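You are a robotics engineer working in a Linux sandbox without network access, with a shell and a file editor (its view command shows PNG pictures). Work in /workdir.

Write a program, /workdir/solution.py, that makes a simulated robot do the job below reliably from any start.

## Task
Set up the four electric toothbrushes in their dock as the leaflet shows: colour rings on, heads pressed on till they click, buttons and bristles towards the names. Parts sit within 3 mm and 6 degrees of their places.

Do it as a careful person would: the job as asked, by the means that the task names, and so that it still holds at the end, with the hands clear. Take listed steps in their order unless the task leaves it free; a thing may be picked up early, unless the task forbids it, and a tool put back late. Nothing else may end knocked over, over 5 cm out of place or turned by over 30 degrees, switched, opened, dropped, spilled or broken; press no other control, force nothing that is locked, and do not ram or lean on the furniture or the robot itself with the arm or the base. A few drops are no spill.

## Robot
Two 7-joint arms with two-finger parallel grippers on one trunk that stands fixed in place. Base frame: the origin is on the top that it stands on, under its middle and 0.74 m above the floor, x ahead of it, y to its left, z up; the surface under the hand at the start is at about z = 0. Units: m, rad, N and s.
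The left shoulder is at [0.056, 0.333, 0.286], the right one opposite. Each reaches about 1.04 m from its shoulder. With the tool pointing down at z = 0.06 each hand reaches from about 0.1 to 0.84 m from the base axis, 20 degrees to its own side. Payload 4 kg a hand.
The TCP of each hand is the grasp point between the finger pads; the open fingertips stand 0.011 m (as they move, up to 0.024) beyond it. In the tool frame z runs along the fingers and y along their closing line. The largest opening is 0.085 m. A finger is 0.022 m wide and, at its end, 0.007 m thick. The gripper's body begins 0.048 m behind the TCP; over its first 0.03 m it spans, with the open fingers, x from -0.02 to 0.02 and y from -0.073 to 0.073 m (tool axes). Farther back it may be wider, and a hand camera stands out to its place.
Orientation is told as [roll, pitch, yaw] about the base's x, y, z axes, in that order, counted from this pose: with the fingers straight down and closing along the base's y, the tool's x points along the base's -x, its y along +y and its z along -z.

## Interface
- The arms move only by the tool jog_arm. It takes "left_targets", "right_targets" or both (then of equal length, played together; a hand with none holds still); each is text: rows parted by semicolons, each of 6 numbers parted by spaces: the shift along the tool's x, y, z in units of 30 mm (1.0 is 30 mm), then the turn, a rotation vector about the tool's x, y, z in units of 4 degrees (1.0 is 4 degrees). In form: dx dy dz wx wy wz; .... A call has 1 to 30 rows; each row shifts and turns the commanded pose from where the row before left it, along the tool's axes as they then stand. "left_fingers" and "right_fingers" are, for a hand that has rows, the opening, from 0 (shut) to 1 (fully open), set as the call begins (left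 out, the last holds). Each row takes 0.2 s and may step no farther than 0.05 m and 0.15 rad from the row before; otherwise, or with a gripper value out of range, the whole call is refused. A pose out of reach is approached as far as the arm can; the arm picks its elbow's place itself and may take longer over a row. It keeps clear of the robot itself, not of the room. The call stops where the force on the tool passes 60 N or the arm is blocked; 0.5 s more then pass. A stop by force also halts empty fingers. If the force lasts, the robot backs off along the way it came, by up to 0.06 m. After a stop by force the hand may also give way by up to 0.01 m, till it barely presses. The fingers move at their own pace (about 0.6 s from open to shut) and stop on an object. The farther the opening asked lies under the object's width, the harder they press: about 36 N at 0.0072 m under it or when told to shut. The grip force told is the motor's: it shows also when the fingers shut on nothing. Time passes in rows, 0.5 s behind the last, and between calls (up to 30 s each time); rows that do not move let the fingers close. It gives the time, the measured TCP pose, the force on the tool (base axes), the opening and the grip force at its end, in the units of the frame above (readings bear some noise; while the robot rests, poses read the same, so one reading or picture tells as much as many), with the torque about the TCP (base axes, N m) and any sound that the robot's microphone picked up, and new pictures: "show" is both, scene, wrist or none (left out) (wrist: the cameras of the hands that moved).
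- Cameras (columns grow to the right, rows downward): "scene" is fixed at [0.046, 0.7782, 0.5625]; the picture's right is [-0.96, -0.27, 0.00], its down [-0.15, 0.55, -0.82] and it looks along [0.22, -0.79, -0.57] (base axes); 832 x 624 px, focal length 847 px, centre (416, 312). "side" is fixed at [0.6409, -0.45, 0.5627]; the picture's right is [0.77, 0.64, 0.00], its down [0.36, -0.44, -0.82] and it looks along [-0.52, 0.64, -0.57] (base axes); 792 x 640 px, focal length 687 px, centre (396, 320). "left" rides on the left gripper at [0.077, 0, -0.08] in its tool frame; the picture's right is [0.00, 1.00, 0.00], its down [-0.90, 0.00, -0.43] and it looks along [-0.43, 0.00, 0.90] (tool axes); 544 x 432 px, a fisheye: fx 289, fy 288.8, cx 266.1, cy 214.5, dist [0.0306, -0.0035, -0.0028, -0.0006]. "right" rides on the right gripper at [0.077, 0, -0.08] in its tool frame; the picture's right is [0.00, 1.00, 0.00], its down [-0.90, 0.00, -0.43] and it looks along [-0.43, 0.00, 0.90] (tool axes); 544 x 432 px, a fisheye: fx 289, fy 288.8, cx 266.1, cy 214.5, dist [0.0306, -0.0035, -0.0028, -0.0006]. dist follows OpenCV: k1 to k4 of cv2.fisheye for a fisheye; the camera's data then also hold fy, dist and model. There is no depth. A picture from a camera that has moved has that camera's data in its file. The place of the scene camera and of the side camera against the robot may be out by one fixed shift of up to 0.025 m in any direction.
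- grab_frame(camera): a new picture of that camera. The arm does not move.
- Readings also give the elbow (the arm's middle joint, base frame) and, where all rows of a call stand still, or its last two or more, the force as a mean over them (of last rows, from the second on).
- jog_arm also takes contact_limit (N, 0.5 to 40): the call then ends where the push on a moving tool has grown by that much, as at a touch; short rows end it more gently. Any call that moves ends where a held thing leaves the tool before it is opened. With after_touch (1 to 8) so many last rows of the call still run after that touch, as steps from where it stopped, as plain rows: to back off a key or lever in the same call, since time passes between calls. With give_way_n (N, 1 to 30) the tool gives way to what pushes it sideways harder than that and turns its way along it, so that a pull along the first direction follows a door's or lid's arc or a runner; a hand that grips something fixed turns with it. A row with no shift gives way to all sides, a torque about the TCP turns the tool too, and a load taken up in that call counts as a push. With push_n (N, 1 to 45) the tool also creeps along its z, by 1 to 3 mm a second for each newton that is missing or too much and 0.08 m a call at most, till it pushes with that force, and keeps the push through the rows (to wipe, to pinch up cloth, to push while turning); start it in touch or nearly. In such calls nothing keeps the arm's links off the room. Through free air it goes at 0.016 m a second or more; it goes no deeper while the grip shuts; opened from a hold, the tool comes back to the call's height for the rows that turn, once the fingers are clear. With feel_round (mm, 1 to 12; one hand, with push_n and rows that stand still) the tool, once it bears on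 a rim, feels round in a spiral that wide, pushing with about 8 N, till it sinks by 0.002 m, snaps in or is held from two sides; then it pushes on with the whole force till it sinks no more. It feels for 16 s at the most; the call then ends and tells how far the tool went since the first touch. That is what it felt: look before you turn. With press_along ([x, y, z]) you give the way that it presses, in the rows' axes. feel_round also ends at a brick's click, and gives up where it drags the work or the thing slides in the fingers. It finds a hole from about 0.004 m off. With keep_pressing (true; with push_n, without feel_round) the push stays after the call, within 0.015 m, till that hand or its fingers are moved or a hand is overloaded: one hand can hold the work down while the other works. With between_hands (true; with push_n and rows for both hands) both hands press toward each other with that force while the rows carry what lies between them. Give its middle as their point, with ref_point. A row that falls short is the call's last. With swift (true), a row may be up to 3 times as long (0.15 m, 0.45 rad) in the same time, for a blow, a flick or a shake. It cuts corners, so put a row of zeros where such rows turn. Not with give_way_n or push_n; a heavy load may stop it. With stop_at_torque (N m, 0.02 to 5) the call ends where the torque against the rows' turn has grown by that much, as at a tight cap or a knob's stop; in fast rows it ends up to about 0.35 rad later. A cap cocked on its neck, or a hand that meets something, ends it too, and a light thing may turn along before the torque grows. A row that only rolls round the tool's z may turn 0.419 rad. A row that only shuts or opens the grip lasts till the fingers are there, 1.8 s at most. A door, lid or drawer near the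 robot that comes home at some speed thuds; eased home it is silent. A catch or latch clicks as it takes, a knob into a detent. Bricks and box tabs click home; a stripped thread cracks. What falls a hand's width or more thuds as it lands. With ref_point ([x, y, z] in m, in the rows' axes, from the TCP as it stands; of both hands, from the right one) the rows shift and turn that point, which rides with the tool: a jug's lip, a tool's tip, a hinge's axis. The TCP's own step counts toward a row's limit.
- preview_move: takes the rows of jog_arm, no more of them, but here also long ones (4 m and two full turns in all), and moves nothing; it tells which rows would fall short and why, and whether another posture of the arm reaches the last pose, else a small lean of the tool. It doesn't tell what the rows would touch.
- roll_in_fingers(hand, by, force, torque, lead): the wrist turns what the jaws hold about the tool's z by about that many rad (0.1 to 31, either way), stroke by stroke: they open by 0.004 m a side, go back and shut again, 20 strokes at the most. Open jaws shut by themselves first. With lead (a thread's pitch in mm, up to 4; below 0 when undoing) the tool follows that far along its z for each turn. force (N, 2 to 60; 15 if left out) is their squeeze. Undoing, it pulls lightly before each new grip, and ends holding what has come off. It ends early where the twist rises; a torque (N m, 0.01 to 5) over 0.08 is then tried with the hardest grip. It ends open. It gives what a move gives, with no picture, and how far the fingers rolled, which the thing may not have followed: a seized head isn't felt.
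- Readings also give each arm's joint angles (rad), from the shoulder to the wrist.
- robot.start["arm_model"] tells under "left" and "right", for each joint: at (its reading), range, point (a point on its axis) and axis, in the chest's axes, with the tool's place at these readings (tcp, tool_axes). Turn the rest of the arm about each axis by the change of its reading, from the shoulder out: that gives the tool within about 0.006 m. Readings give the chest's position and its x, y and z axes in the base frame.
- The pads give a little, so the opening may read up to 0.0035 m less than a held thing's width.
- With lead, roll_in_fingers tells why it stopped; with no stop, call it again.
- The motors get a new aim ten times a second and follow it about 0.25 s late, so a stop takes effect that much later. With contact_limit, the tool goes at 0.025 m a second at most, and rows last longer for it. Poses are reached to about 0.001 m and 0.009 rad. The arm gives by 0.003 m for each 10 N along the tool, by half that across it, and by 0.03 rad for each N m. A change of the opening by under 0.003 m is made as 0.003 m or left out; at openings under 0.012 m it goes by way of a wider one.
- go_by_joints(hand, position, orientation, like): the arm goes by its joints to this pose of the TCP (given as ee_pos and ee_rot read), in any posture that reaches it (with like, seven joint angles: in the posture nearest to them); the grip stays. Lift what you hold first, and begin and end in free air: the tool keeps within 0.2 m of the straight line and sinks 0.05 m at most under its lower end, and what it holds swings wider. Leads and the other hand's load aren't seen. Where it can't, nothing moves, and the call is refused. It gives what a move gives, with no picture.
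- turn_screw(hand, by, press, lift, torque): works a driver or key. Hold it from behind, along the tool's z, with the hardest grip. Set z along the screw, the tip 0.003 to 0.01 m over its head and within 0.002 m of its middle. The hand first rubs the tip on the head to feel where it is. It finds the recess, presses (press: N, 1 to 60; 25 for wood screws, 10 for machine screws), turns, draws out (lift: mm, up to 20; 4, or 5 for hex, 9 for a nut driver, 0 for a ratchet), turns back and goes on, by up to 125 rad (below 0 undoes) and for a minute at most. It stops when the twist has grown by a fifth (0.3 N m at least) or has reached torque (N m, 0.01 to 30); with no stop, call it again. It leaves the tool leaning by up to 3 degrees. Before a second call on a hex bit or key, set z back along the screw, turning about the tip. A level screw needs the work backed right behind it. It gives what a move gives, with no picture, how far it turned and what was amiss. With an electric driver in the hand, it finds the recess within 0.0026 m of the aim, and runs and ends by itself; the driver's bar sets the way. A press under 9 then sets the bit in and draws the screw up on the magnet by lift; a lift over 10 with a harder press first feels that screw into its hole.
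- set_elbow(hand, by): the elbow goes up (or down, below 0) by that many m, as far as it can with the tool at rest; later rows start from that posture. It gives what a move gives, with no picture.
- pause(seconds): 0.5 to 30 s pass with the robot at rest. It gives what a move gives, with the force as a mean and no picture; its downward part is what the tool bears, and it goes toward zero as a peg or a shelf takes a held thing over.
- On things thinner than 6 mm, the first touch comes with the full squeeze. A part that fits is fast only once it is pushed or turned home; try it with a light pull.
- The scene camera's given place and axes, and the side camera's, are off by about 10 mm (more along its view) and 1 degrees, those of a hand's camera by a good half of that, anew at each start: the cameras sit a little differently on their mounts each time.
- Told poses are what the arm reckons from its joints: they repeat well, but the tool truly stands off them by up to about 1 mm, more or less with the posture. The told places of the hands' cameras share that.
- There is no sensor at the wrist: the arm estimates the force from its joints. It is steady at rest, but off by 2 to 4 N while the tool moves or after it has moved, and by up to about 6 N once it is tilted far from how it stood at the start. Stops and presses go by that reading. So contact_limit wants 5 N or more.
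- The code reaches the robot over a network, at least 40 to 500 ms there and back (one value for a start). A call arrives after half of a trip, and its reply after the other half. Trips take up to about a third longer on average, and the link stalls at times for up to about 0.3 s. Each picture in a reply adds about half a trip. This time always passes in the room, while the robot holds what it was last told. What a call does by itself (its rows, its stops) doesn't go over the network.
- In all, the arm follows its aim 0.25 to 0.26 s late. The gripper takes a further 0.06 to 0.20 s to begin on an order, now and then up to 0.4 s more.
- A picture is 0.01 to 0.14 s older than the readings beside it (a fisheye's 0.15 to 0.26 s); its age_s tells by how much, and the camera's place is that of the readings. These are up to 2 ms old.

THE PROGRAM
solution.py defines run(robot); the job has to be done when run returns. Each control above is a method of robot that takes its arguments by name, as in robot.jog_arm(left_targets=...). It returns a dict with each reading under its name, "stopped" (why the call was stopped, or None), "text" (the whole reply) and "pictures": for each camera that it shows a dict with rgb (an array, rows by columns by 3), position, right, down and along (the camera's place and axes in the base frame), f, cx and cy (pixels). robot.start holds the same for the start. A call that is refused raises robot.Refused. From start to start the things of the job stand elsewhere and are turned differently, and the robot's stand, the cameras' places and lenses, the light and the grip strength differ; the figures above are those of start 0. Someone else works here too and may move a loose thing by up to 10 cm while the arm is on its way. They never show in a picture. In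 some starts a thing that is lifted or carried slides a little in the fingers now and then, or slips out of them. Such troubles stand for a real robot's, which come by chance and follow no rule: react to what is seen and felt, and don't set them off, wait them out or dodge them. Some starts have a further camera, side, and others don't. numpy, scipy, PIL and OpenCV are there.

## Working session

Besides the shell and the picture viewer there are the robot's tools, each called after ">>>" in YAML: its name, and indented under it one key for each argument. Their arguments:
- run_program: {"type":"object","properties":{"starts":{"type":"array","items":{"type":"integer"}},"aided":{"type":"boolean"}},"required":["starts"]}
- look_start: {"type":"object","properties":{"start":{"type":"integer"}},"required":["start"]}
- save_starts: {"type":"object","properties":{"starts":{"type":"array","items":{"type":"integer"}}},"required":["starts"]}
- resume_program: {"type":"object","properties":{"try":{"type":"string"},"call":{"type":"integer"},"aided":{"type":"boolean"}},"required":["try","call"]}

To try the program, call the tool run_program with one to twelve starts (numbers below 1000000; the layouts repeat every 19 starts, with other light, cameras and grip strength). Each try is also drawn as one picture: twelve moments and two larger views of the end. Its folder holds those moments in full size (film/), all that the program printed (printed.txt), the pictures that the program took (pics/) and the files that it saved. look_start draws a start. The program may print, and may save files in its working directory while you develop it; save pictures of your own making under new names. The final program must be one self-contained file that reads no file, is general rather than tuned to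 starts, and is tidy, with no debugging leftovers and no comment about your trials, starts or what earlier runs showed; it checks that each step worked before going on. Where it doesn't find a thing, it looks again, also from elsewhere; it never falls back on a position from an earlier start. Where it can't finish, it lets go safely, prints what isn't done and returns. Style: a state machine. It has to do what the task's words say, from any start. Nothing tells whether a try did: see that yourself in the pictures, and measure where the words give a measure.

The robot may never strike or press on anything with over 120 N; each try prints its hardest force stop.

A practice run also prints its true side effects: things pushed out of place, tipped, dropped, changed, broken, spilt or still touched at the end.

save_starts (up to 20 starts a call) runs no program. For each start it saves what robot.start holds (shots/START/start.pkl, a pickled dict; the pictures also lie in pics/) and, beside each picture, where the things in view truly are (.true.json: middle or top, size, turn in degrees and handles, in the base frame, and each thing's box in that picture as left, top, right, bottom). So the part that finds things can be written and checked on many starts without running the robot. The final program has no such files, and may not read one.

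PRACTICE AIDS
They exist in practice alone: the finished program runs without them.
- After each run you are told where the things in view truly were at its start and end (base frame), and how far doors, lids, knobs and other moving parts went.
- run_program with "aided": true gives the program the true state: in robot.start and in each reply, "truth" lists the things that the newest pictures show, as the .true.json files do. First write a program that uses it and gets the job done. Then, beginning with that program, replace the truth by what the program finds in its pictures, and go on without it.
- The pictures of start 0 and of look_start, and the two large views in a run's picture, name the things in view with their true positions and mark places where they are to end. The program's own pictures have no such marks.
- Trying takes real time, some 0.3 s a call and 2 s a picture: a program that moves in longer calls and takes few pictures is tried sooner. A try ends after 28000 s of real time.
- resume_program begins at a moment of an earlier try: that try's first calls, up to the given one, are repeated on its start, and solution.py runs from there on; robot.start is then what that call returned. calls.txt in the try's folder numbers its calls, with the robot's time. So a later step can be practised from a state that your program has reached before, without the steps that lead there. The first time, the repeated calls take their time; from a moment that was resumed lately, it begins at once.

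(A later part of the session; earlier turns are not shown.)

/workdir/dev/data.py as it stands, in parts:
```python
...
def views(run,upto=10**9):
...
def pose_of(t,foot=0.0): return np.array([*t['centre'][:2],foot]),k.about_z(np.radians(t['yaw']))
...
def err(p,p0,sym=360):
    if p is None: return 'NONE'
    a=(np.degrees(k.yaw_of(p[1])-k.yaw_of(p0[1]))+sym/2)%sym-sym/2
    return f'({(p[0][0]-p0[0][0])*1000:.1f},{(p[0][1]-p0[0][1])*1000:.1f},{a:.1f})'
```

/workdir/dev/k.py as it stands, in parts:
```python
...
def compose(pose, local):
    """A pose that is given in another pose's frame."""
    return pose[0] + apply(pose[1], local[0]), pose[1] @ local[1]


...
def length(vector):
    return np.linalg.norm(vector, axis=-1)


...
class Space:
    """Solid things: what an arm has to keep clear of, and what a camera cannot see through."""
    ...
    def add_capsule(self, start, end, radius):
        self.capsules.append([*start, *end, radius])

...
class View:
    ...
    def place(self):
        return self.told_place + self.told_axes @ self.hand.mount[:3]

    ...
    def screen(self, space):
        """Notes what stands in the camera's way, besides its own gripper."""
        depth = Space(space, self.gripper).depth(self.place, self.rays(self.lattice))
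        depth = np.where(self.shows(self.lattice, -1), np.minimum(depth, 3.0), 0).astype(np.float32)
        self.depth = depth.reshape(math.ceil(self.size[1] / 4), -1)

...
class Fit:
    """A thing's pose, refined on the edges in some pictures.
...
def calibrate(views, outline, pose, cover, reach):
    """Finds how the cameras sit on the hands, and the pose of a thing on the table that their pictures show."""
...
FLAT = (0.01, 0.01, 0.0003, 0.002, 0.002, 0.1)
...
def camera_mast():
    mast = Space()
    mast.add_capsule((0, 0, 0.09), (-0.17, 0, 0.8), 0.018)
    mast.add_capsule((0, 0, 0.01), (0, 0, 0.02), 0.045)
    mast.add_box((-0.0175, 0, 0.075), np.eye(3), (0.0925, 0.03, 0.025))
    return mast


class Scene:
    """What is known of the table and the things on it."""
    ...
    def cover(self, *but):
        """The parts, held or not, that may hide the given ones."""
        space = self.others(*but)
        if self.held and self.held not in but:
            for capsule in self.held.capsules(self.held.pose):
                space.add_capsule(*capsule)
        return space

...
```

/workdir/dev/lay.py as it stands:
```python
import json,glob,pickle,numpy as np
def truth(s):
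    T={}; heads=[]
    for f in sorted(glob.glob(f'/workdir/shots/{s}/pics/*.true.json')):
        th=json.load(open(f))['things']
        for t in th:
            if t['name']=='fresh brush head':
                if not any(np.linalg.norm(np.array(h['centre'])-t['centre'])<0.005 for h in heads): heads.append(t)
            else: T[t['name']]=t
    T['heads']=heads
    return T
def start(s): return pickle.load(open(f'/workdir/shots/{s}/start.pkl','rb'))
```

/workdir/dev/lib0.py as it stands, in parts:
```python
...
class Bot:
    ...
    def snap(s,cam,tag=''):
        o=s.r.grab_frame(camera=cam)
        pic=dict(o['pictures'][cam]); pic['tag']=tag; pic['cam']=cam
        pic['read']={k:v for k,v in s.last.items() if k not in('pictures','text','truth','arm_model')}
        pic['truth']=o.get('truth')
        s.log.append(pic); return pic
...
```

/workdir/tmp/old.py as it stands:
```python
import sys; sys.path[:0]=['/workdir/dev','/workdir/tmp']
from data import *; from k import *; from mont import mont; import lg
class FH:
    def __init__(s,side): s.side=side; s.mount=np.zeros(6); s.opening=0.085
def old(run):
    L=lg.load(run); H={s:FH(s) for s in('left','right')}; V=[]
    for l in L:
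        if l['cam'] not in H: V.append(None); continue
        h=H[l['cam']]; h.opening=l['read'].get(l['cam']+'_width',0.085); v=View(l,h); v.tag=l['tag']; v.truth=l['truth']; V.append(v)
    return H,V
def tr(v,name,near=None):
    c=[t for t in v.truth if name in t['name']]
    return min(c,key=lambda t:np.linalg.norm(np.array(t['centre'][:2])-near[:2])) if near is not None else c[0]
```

```bash
cd /workdir; cut -c1-200 runs/012_start9/log.txt; echo; grep -v "measure\|held" runs/012_start2/log.txt | cut -c1-170
```

```text
#0-23 SURVEY - Ha0(1,-1,-0,86°) Ha1(0,1,1,119°) Ha2(-0,-0,1,26°) Ha3(-1,-0,0,106°) Ri0(2,1,-0) Ri1(-0,0,-0) Ri2(2,-1,0) Ri3(0,2,-0) He0(1,-0,1,2°) He1(1,0,1,5°) He2(1,0,1,5°) He3(2,0,1,5°) [72s cpu16.
#23-23 CHOOSE Ha0  [0s cpu0.0]
   #25 measure Ha0 True (3,-0,-0,86°) dinf
   #25 measure Ha1 True (6,1,1,119°) dinf
   #25 measure Ha2 True (-0,1,1,26°) dinf
   #25 measure Ha3 True (0,1,0,-2°) d1.6
   #25 measure Ha3 True (0,1,0,-2°) d1.6
#23-25 INSPECT Ha0 Ha0(3,-0,-0,86°)dinf Ha1(6,1,1,119°)dinf Ha2(-0,1,1,26°)dinf Ha3(0,1,0,-2°)d1.6 [11s cpu0.5]
#25-25 CHOOSE Ha0  [0s cpu0.0]
   #27 measure Ha0 True (0,1,-1,4°) d1.4
   #27 measure Ha0 True (0,1,-1,4°) d1.4
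   #27 measure Ha1 True (9,2,1,119°) dinf
   #27 measure Ha2 True (-0,0,1,26°) dinf
   #27 measure Ha3 True (1,1,0,-2°) d1.2
#25-27 INSPECT Ha0 Ha0(0,1,-1,4°)d1.4 Ha1(9,2,1,119°)dinf Ha2(-0,0,1,26°)dinf Ha3(1,1,0,-2°)d1.2 [4s cpu0.5]
#27-27 CHOOSE Ha1  [0s cpu0.0]
   #30 measure Ha0 True (-1,-1,-1,4°) d1.4
   #30 measure Ha1 True (4,-1,1,6°) d1.3
   #30 measure Ha1 True (4,-1,1,6°) d1.3
   #30 measure Ha2 True (-3,-3,1,26°) dinf
   #30 measure Ha3 True (0,0,0,-2°) d1.2
#27-30 INSPECT Ha1 Ha0(-1,-1,-1,4°)d1.4 Ha1(4,-1,1,6°)d1.3 Ha2(-3,-3,1,26°)dinf Ha3(0,0,0,-2°)d1.2 [10s cpu0.6]
#30-30 CHOOSE Ha2  [0s cpu0.0]
   #33 measure Ha0 True (-0,3,-1,4°) d1.3
   #33 measure Ha1 False (4,-1,1,6°) d1.3
   #33 measure Ha2 True (-1,-1,1,1°) d1.4
   #33 measure Ha2 True (-1,-1,1,1°) d1.4
   #33 measure Ha3 True (0,1,0,-2°) d1.1
#30-33 INSPECT Ha2 Ha0(-0,3,-1,4°)d1.3 Ha1(4,-1,1,6°)d1.3 Ha2(-1,-1,1,1°)d1.4 Ha3(0,1,0,-2°)d1.1 [8s cpu0.6]
#33-33 CHOOSE Ha0 right cost 2.6 pitch 15 rise 0.21 aside False [1s cpu0.7]
   #39 measure Ha0 True (1,1,-1,4°) d1.3
   #41 measure Ha0 True (0,2,-1,4°) d1.3
   #44 measure Ha0 True (0,2,-1,4°) d1.3
   #48 held (0,4,-0,4°) sup 0.81 n87 grip [ 29.8  -1.  123.3]
#33-48 GRASP Ha0  [26s cpu0.4]
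#48-49 CARRY Ha0  [9s cpu0.1]
   #50 held (-2,-2,-0,4°) sup 0.77 n83 grip [ 30.   -0.8 123.2]
   #52 held (-2,-2,0,4°,tilt2) sup 0.79 n85 grip [ 30.3  -0.8 123.1]
#49-54 INSERT Ha0 gap 0.5 F [0.3 1.8 0.6] [11s cpu0.3]
#54-57 RELEASE Ha0 (0,0,0,4°) [4s cpu0.1]
#57-57 CHOOSE Ha1 right cost 0.9 pitch 0 rise 0.21 aside False [1s cpu1.3]
   #60 measure Ha1 True (0,-1,1,6°) d1.3
   #62 measure Ha1 True (-0,-1,1,6°) d1.3
   #65 measure Ha1 True (-1,-1,1,6°) d1.3
   #69 held (-1,-2,0,7°) sup 0.86 n91 grip [  0.1  -1.7 127.8]
#57-69 GRASP Ha1  [18s cpu0.3]
#69-70 CARRY Ha1  [10s cpu0.1]
   #71 held (4,1,1,6°) sup 0.80 n85 grip [  0.   -1.7 127.9]
   #73 held (4,1,1,6°) sup 0.76 n81 grip [  1.2  -1.9 127.9]
#70-75 INSERT Ha1 gap 0.8 F [2.2 1.1 1.8] [11s cpu0.2]
#75-78 RELEASE Ha1 (2,1,0,5°) [4s cpu0.1]
#78-78 CHOOSE Ha1  [0s cpu0.0]
#78-81 SEARCH Ha1 Ha0(0,0,0,4°) Ha1(437,753,-20,-25°) Ha2(-1,-1,1,1°) Ha3(0,1,0,-2°) Ri0(2,1,-0) Ri1(-0,0,-0) Ri2(2,-1,0) Ri3(0,2,-0) He0(1,-0,1,2°) He1(1,0,1,5°) He2(1,0,1,5°) He3(2,0,1,5°) [4s cpu0.
#81-81 CHOOSE Ha1  [0s cpu0.0]
#81-81 INSPECT Ha1 TROUBLE no place to look from
#81-82 RECOVER Ha1  [1s cpu0.0]
#82-82 CHOOSE Ha1  [0s cpu0.0]
#82-82 INSPECT Ha1 TROUBLE no place to look from
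#82-83 RECOVER Ha1  [1s cpu0.0]
#83-83 CHOOSE Ha1  [0s cpu0.0]
#83-83 INSPECT Ha1 TROUBLE no place to look from
#83-84 RECOVER Ha1  [1s cpu0.0]
#84-84 CHOOSE Ha1  [0s cpu0.0]
#84-84 INSPECT Ha1 TROUBLE no place to look from
#84-85 RECOVER Ha1  [1s cpu0.0]
#85-85 CHOOSE Ha2 right cost 0.3 pitch 0 rise 0.21 aside False [1s cpu1.4]
   #88 measure Ha2 True (0,-1,1,1°) d1.4
   #90 measure Ha2 True (0,-1,1,1°) d1.4
   #93 measure Ha2 True (-1,-1,1,1°) d1.4
   #97 held (-1,-1,2,2°) sup 0.84 n87 grip [  0.3  -1.4 128.3]
#85-97 GRASP Ha2  [23s cpu0.4]
#97-98 CARRY Ha2  [6s cpu0.1]
   #99 held (1,-2,1,2°) sup 0.81 n84 grip [  0.8  -1.5 128.1]
   #101 held (1,-2,1,1°) sup 0.81 n85 grip [  1.1  -1.5 128.1]
#98-103 INSERT Ha2 gap 1.2 F [-0.2  0.5  0.8] [10s cpu0.3]
#103-106 RELEASE Ha2 (0,-1,0,1°) [4s cpu0.1]
#106-106 CHOOSE Ha3 right cost 0.6 pitch 0 rise 0.21 aside False [1s cpu1.1]
   #109 measure Ha3 True (0,-0,1,-2°) d1.1
   #111 measure Ha3 True (-1,-1,0,-2°) d1.1
   #114 measure Ha3 True (-1,-1,1,-2°) d1.1
   #118 held (-2,-1,1,-2°) sup 0.87 n93 grip [  1.    0.8 128.1]
#106-118 GRASP Ha3  [18s cpu0.4]
#118-119 CARRY Ha3  [10s cpu0.1]
   #120 held (3,-0,1,-1°) sup 0.92 n99 grip [  1.7   0.8 128.3]
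   #122 held (3,-0,0,-1°) sup 0.91 n98 grip [  2.2   1.  128.2]
#119-124 INSERT Ha3 gap 0.8 F [ 1.3 -0.5  0.2] [10s cpu0.3]
#124-127 RELEASE Ha3 (2,0,0,-1°) [4s cpu0.1]
#127-127 CHOOSE Ha1  [0s cpu0.1]
#127-129 FINISH Ha1  [5s cpu0.0]

#0-24 SURVEY - Ha0(2,-1,-0,29°) Ha1(1,-1,1,83°) Ha2(0,1,1,-25°) Ha3(1,1,0,73°) Ri0(0,2,0) Ri1(1,1,0) Ri2(1,2,-0) Ri3(2,3,-0) He0(3,-1,1,6°) He1(4,-2,1,3°) He2(4,-2,1,7°) 
#24-24 CHOOSE Ha0  [0s cpu0.0]
#24-26 INSPECT Ha0 Ha0(1,1,-0,2°)d1.4 Ha1(-1,0,1,83°)dinf Ha2(-0,1,1,1°)d1.4 Ha3(-0,2,0,73°)dinf [12s cpu0.6]
#26-26 CHOOSE Ha1  [0s cpu0.0]
#26-28 INSPECT Ha1 Ha0(-5,-0,-0,2°)d1.4 Ha1(2,1,1,-2°)d1.5 Ha2(4,1,1,1°)d1.4 Ha3(3,3,1,0°)d1.8 [4s cpu0.5]
#28-28 CHOOSE Ha0 left cost 1.3 pitch 15 rise 0.21 aside False [1s cpu1.1]
#28-40 GRASP Ha0  [17s cpu0.4]
#40-41 CARRY Ha0  [2s cpu0.1]
#41-46 INSERT Ha0 gap 1.4 F [-1.4  1.1  0.1] [10s cpu0.3]
#46-49 RELEASE Ha0 (-0,-0,0,1°) [4s cpu0.1]
#49-49 CHOOSE Ha1 left cost 1.8 pitch 15 rise 0.21 aside False [1s cpu1.0]
#49-61 GRASP Ha1  [20s cpu0.4]
#61-62 CARRY Ha1  [3s cpu0.1]
#62-67 INSERT Ha1 gap 2.0 F [0.6 0.6 0.9] [9s cpu0.3]
#67-70 RELEASE Ha1 (1,1,0,-1°) [4s cpu0.1]
#70-70 CHOOSE Ha2 left cost 1.8 pitch 15 rise 0.21 aside False [1s cpu0.8]
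#70-82 GRASP Ha2  [16s cpu0.4]
#82-83 CARRY Ha2  [6s cpu0.1]
#83-88 INSERT Ha2 gap 1.3 F [0.  1.1 1.8] [10s cpu0.2]
#88-91 RELEASE Ha2 (-1,-0,0,-1°) [4s cpu0.1]
#91-91 CHOOSE Ha3 right cost 1.6 pitch 0 rise 0.21 aside False [1s cpu1.2]
#91-106 GRASP Ha3  [22s cpu0.4]
#106-107 CARRY Ha3  [6s cpu0.1]
#107-112 INSERT Ha3 gap 0.7 F [-0.9 -0.1 -0.9] [10s cpu0.3]
#112-115 RELEASE Ha3 (4,1,0,0°) [4s cpu0.1]
#115-115 CHOOSE Ha0  [0s cpu0.0]
#115-118 INSPECT Ha0 Ha0(1,3,0,0°)d1.2 Ha1(1,3,0,4°)d1.4 Ha2(1,3,1,3°)d1.2 Ha3(3,2,0,-0°)d1.4 [10s cpu0.6]
#118-118 CHOOSE Ha1 right cost 1.9 pitch 15 rise 0.19 aside False [0s cpu0.4]
#118-130 GRASP Ha1  [18s cpu0.4]
#130-131 CARRY Ha1  [1s cpu0.0]
#131-136 INSERT Ha1 gap -0.2 F [-1.8  0.9 -0.7] [9s cpu0.3]
#136-139 RELEASE Ha1 (0,-2,0,5°) [4s cpu0.1]
#139-139 CHOOSE Ha0 left cost 1.9 pitch 15 rise 0.19 aside False [1s cpu0.8]
#139-145 GRASP Ha0 TROUBLE something is not where it was
#145-146 RECOVER Ha0  [1s cpu0.0]
#146-146 CHOOSE Ha1  [0s cpu0.0]
#146-149 SEARCH Ha1 Ha0(1,3,0,0°) Ha1(78,-112,0,50°) Ha2(1,3,1,3°) Ha3(3,2,0,-0°) Ri0(0,2,0) Ri1(1,1,0) Ri2(1,2,-0) Ri3(2,3,-0) He0(3,-1,1,6°) He1(4,-2,1,3°) He2(4,-2,1,7
#149-149 CHOOSE Ha1  [0s cpu0.0]
#149-151 INSPECT Ha1 Ha0(1,3,0,0°)d1.2 Ha1(78,-112,0,-70°)d11.5 Ha2(-1,1,1,3°)d0.9 Ha3(3,-1,0,-0°)d1.1 [6s cpu0.4]
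#151-151 CHOOSE Ha1  [0s cpu0.0]
#151-157 INSPECT Ha1 Ha0(1,3,0,0°)d1.2 Ha1(77,-111,0,-83°)d3.7 Ha2(2,1,1,3°)d0.8 Ha3(3,1,0,0°)d1.0 [12s cpu0.5]
#157-157 CHOOSE Ha1  [0s cpu0.0]
#157-159 INSPECT Ha1 Ha0(2,0,0,0°)d1.1 Ha1(77,-111,0,-83°)d3.7 Ha2(4,0,1,3°)d0.7 Ha3(4,1,0,0°)d0.9 [3s cpu0.5]
#159-159 CHOOSE Ha1  [0s cpu0.0]
#159-161 INSPECT Ha1 Ha0(4,0,0,0°)d1.1 Ha1(77,-111,0,-83°)d3.7 Ha2(4,-1,1,3°)d0.7 Ha3(4,-0,0,0°)d0.9 [3s cpu0.5]
#161-161 CHOOSE Ha1 right cost 1.8 pitch 0 rise 0.19 aside False [0s cpu0.3]
#161-166 GRASP Ha1 TROUBLE the white handle is not plain to see
#166-168 RECOVER Ha1  [1s cpu0.0]
#168-168 CHOOSE Ha1  [0s cpu0.0]
#168-171 SEARCH Ha1 Ha0(4,0,0,0°) Ha1(-4,23,-0,50°) Ha2(4,-1,1,3°) Ha3(4,-0,0,0°) Ri0(0,2,0) Ri1(1,1,0) Ri2(1,2,-0) Ri3(2,3,-0) He0(3,-1,1,6°) He1(4,-2,1,3°) He2(4,-2,1,7
#171-171 CHOOSE Ha1  [0s cpu0.0]
#171-173 INSPECT Ha1 Ha0(-1,-3,-0,0°)d1.1 Ha1(-4,23,-0,50°)dinf Ha2(1,-3,1,3°)d0.7 Ha3(0,-3,0,0°)d0.9 [5s cpu0.5]
#173-173 CHOOSE Ha1  [0s cpu0.0]
#173-175 INSPECT Ha1 Ha0(3,-3,-0,0°)d1.1 Ha1(-4,23,-0,50°)dinf Ha2(3,-2,1,3°)d0.7 Ha3(3,-4,0,0°)d0.9 [4s cpu0.5]
#175-175 CHOOSE Ha1  [0s cpu0.0]
#175-177 INSPECT Ha1 Ha0(1,-2,-0,1°)d1.1 Ha1(-4,23,-0,50°)dinf Ha2(-2,-1,1,3°)d0.7 Ha3(4,-3,0,0°)d0.9 [5s cpu0.5]
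#177-177 CHOOSE Ha1  [0s cpu0.0]
#177-179 INSPECT Ha1 Ha0(-0,-2,-0,0°)d0.9 Ha1(-4,23,-0,50°)dinf Ha2(1,2,1,3°)d0.6 Ha3(6,-4,0,0°)d0.8 [5s cpu0.5]
#179-179 CHOOSE Ha1 right cost 1.7 pitch 15 rise 0.19 aside False [0s cpu0.4]
#179-182 GRASP Ha1 TROUBLE something is not where it was
#182-183 RECOVER Ha1  [1s cpu0.0]
#183-183 CHOOSE Ha1  [0s cpu0.0]
#183-186 SEARCH Ha1 Ha0(-0,-2,-0,0°) Ha1(-149,-328,-92,94°) Ha2(1,2,1,3°) Ha3(6,-4,0,0°) Ri0(0,2,0) Ri1(1,1,0) Ri2(1,2,-0) Ri3(2,3,-0) He0(3,-1,1,6°) He1(4,-2,1,3°) He2(4
#186-186 CHOOSE Ha2 right cost 1.0 pitch 0 rise 0.19 aside False [1s cpu0.9]
#186-198 GRASP Ha2  [16s cpu0.4]
#198-199 CARRY Ha2  [1s cpu0.1]
#199-212 INSERT Ha2 gap 0.9 F [-0.6  0.2  0. ] [21s cpu0.6]
#212-215 RELEASE Ha2 (-2,1,0,4°) [4s cpu0.1]
#215-215 CHOOSE Ha3 right cost 0.5 pitch 0 rise 0.19 aside False [1s cpu0.7]
#227-229 RECOVER Ha3  [2s cpu0.0]
#229-229 CHOOSE Ha3  [0s cpu0.0]
#229-232 SEARCH Ha3 Ha0(-0,-2,-0,0°) Ha1(-149,-328,-92,94°) Ha2(-2,1,0,4°) Ha3(5,-1,0,-6°) Ri0(0,2,0) Ri1(1,1,0) Ri2(1,2,-0) Ri3(2,3,-0) He0(3,-1,1,6°) He1(4,-2,1,3°) He2
#232-232 CHOOSE Ha3  [0s cpu0.0]
#232-234 INSPECT Ha3 Ha0(-6,3,-0,0°)d0.9 Ha1(-149,-328,-92,94°)dinf Ha2(-1,-2,0,4°)d5.1 Ha3(-0,-3,0,-6°)dinf [5s cpu0.4]
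#234-234 CHOOSE Ha0 right cost 1.3 pitch 15 rise 0.19 aside False [1s cpu1.3]
#234-239 GRASP Ha0 TROUBLE the black handle is not plain to see
#239-241 RECOVER Ha0  [1s cpu0.0]
#241-241 CHOOSE Ha0  [0s cpu0.0]
#241-244 SEARCH Ha0 Ha0(-2,-4,0,-0°) Ha1(-149,-328,-92,94°) Ha2(-1,-2,0,4°) Ha3(-0,-3,0,-6°) Ri0(0,2,0) Ri1(1,1,0) Ri2(1,2,-0) Ri3(2,3,-0) He0(3,-1,1,6°) He1(4,-2,1,3°) H
#244-244 CHOOSE Ha1 right cost 9.5 pitch 45 rise 0.19 aside False [0s cpu0.0]
#244-252 GRASP Ha1 TROUBLE the white handle is not plain to see
#252-254 RECOVER Ha1  [2s cpu0.0]
#254-254 CHOOSE Ha1  [0s cpu0.0]
#254-260 SEARCH Ha1 Ha0(-2,-4,0,-0°) Ha1(94,-11,-20,50°) Ha2(-1,-2,0,4°) Ha3(-0,-3,0,-6°) Ri0(0,2,0) Ri1(1,1,0) Ri2(1,2,-0) Ri3(2,3,-0) He0(3,-1,1,6°) He1(4,-2,1,3°) He2(
#260-260 CHOOSE Ha1  [0s cpu0.0]
#260-262 INSPECT Ha1 Ha0(-5,-4,0,-0°)dinf Ha1(94,-11,-20,50°)dinf Ha2(1,-3,0,4°)d5.1 Ha3(1,-5,0,-6°)dinf [4s cpu0.5]
#262-262 CHOOSE Ha0  [0s cpu0.0]
#262-264 INSPECT Ha0 Ha0(-1,-1,-0,20°)d2.4 Ha1(94,-11,-20,50°)dinf Ha2(-0,1,0,13°)d1.9 Ha3(0,0,0,2°)d1.2 [5s cpu0.6]
#264-264 CHOOSE Ha1  [0s cpu0.0]
#264-266 INSPECT Ha1 Ha0(-5,0,0,20°)d2.4 Ha2(-2,-1,0,13°)d1.9 Ha3(-2,-1,0,2°)d1.2 [3s cpu0.5]
#266-266 CHOOSE Ha1  [0s cpu0.0]
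#266-268 SEARCH Ha1 Ha0(-5,0,0,20°) Ha1(50,-17,-74,-173°) Ha2(-2,-1,0,13°) Ha3(-2,-1,0,2°) Ri0(0,2,0) Ri1(1,1,0) Ri2(1,2,-0) Ri3(2,3,-0) He0(3,-1,1,6°) He1(4,-2,1,3°) He2
#268-268 CHOOSE He3  [0s cpu0.0]
#268-270 FINISH He3  [5s cpu0.0]
```

```bash
cd /workdir && cat >> dev/data.py <<'E'
def snaps(run):
    out={}
    with open(f'/workdir/runs/{run}/snap.pkl','rb') as f:
        while True:
            try: n,st=pickle.load(f); out[n]=st
            except Exception: break
    return out
def load(run,upto=10**9):
    """Views with .st (program state before the picture) and .truth."""
    H,V=views(run,upto); S=snaps(run); V=[v for v in V if v.n in S]
    for v in V:
        v.st=S[v.n]; v.truth=v.reply.get('truth'); v.arms=k.Space()
        for l in v.robot: v.arms.add_capsule(*l)
        v.screen(k.Space(v.arms,k.camera_mast()))
    for s,h in H.items(): h.mount=V[-1].st['mount'][s].copy()
    return H,V
def scene_at(H,v):
    sc=k.Scene(list(H.values())); st=v.st; sc.dock,sc.holder=st['dock'],st['holder']
    for p,d in zip(sc.parts,st['parts']): p.__dict__.update({a:(b.copy() if isinstance(b,np.ndarray) else b) for a,b in d.items() if a not in('probes','telltale')})
    if st['held'] is not None:
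        sc.held=sc.parts[st['held']]; sc.held.pose=k.compose(v.tool,st['grip'])
    return sc
def true_pose(v,name):
    for t in v.truth:
        if t['name']==name: return pose_of(t,t['foot_top_z'][0])
E
cd tmp; cat > t17.py <<'E'
from old import *
np.set_printoptions(precision=1,suppress=True,linewidth=200)
for run in sys.argv[1:]:
    H,V=load(run); D=next(p for v in V if (p:=true_pose(v,'toothbrush dock')))
    show=lambda: {s:(h.mount*1000).round(1).tolist() for s,h in H.items()}
    print('survey',show())
    W=[v for v in V if v.st['state']=='SURVEY' or length(v.place-D[0])<0.5]
    oe=k.Edges
    covers={id(v):scene_at(H,v).cover() for v in W}
    class E2(oe):
        def __init__(s,view,outline,pose,reach,cover): super().__init__(view,outline,pose,reach,covers[id(view)])
    k.Edges=E2
    d=calibrate(W,dock_outline,V[-1].st['dock'],None,4)
    print('all',len(W),show(),err(d,D))
    for v in W[::2]:
        f=Fit(dock_outline,d,[v],FLAT,3); print(f'{v.n}{v.hand.side[0]} z{v.place[2]:.2f} {err(f.pose,d)} s{f.support:.2f}',end='; ')
    print(); k.Edges=oe
E
python3 t17.py 012_start9 012_start2
```

```text
survey {'left': [1.1, 4.3, 0.3, -5.9, 1.0, -1.6], 'right': [0.4, -1.8, -4.6, 2.8, -1.6, -6.1]}
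all 37 {'left': [0.2, 5.4, 0.8, -3.5, 2.6, -1.5], 'right': [1.1, -3.8, -4.4, -0.4, -3.1, -6.5]} (0.8,0.0,-0.0)
5r z0.54 (0.0,-0.6,0.1) s0.86; 8r z0.54 (0.1,-0.2,0.2) s0.96; 11r z0.53 (-0.3,0.2,-0.0) s0.93; 16l z0.54 (0.3,-0.4,0.1) s0.88; 19l z0.54 (-0.2,-1.4,0.4) s0.64; 22l z0.53 (-0.2,0.1,0.1) s0.78; 30l z0.33 (0.3,-1.0,0.5) s0.79; 39r z0.40 (0.0,0.0,0.0) s0.00; 44r z0.19 (0.0,0.0,0.0) s0.00; 50r z0.39 (0.2,-0.1,-0.1) s0.97; 57r z0.30 (-0.3,-0.4,-0.0) s0.81; 65r z0.21 (-0.4,0.0,-0.2) s0.58; 73r z0.26 (0.4,0.4,0.0) s0.72; 81r z0.33 (-0.4,-0.0,-0.2) s0.70; 93r z0.21 (-0.4,0.1,0.2) s0.58; 101r z0.26 (0.3,-0.2,0.0) s0.70; 111r z0.30 (-0.0,-0.2,-0.4) s0.69; 120r z0.42 (0.4,0.3,-0.0) s0.68; 127r z0.33 (0.3,-0.0,0.2) s0.48; 
survey {'left': [1.2, -0.6, 2.3, -3.0, -1.1, -7.1], 'right': [-2.8, -0.2, 3.9, -2.1, -1.3, 7.5]}
all 88 {'left': [1.1, -1.2, 4.2, -3.5, -0.9, -6.3], 'right': [-6.3, -2.4, 4.1, -6.5, 4.2, 11.7]} (1.6,-0.0,-0.1)
5r z0.53 (0.9,-0.1,-0.0) s0.75; 8r z0.53 (0.8,-0.6,0.0) s0.84; 11r z0.52 (-0.0,-0.6,0.2) s0.74; 17l z0.53 (0.0,0.0,0.0) s0.00; 20l z0.53 (-0.3,1.3,0.2) s0.41; 23l z0.52 (0.9,1.2,0.5) s0.82; 26l z0.33 (-0.0,0.2,0.3) s0.66; 31l z0.39 (-0.9,0.0,0.2) s0.83; 36l z0.18 (-1.4,-0.1,0.1) s0.53; 42l z0.39 (-1.1,0.9,0.4) s0.85; 49l z0.29 (-1.5,0.8,0.2) s0.75; 54l z0.31 (-0.2,0.4,0.2) s0.86; 61l z0.43 (-0.3,1.3,0.3) s0.79; 65l z0.27 (-0.8,0.5,0.1) s0.85; 73l z0.43 (0.4,0.8,0.2) s0.83; 78l z0.22 (-0.2,0.1,0.1) s0.68; 84l z0.43 (-0.6,0.4,0.3) s0.78; 91l z0.34 (-0.8,0.3,0.1) s0.69; 102r z0.21 (1.0,-0.1,0.8) s0.75; 110r z0.25 (0.4,-0.4,0.0) s0.67; 118r z0.33 (0.5,-0.2,0.0) s0.77; 123r z0.29 (0.2,-0.3,-0.3) s0.68; 130r z0.39 (0.5,-0.4,-0.0) s0.73; 134r z0.23 (-0.1,-0.4,-0.2) s0.64; 145l z0.43 (-0.6,0.6,0.1) s0.82; 151l z0.32 (-2.9,-0.4,0.7) s0.64; 159r z0.38 (0.2,-0.6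,-0.3) s0.68; 164r z0.41 (0.3,-0.6,-0.0) s0.74; 171r z0.33 (0.1,-0.2,-0.2) s0.77; 175r z0.33 (0.4,0.1,0.0) s0.72; 179r z0.33 (0.4,-0.2,0.0) s0.65; 186r z0.33 (0.3,0.2,-0.1) s0.58; 191r z0.31 (0.0,-0.1,-0.1) s0.58; 198r z0.41 (-0.0,-0.6,0.1) s0.65; 202r z0.25 (-0.1,0.1,-0.2) s0.67; 210r z0.25 (-0.0,0.1,-0.0) s0.67; 218r z0.41 (0.6,-0.6,-0.1) s0.65; 223r z0.22 (0.3,-0.3,0.0) s0.49; 232r z0.33 (0.8,-0.1,0.1) s0.50; 237r z0.39 (0.5,0.5,-0.2) s0.67; 244r z0.33 (0.2,0.4,-0.1) s0.62; 252r z0.17 (0.0,0.0,0.0) s0.00; 262r z0.33 (0.2,0.1,-0.0) s0.61; 266r z0.33 (1.1,0.8,-0.8) s0.60; 
```

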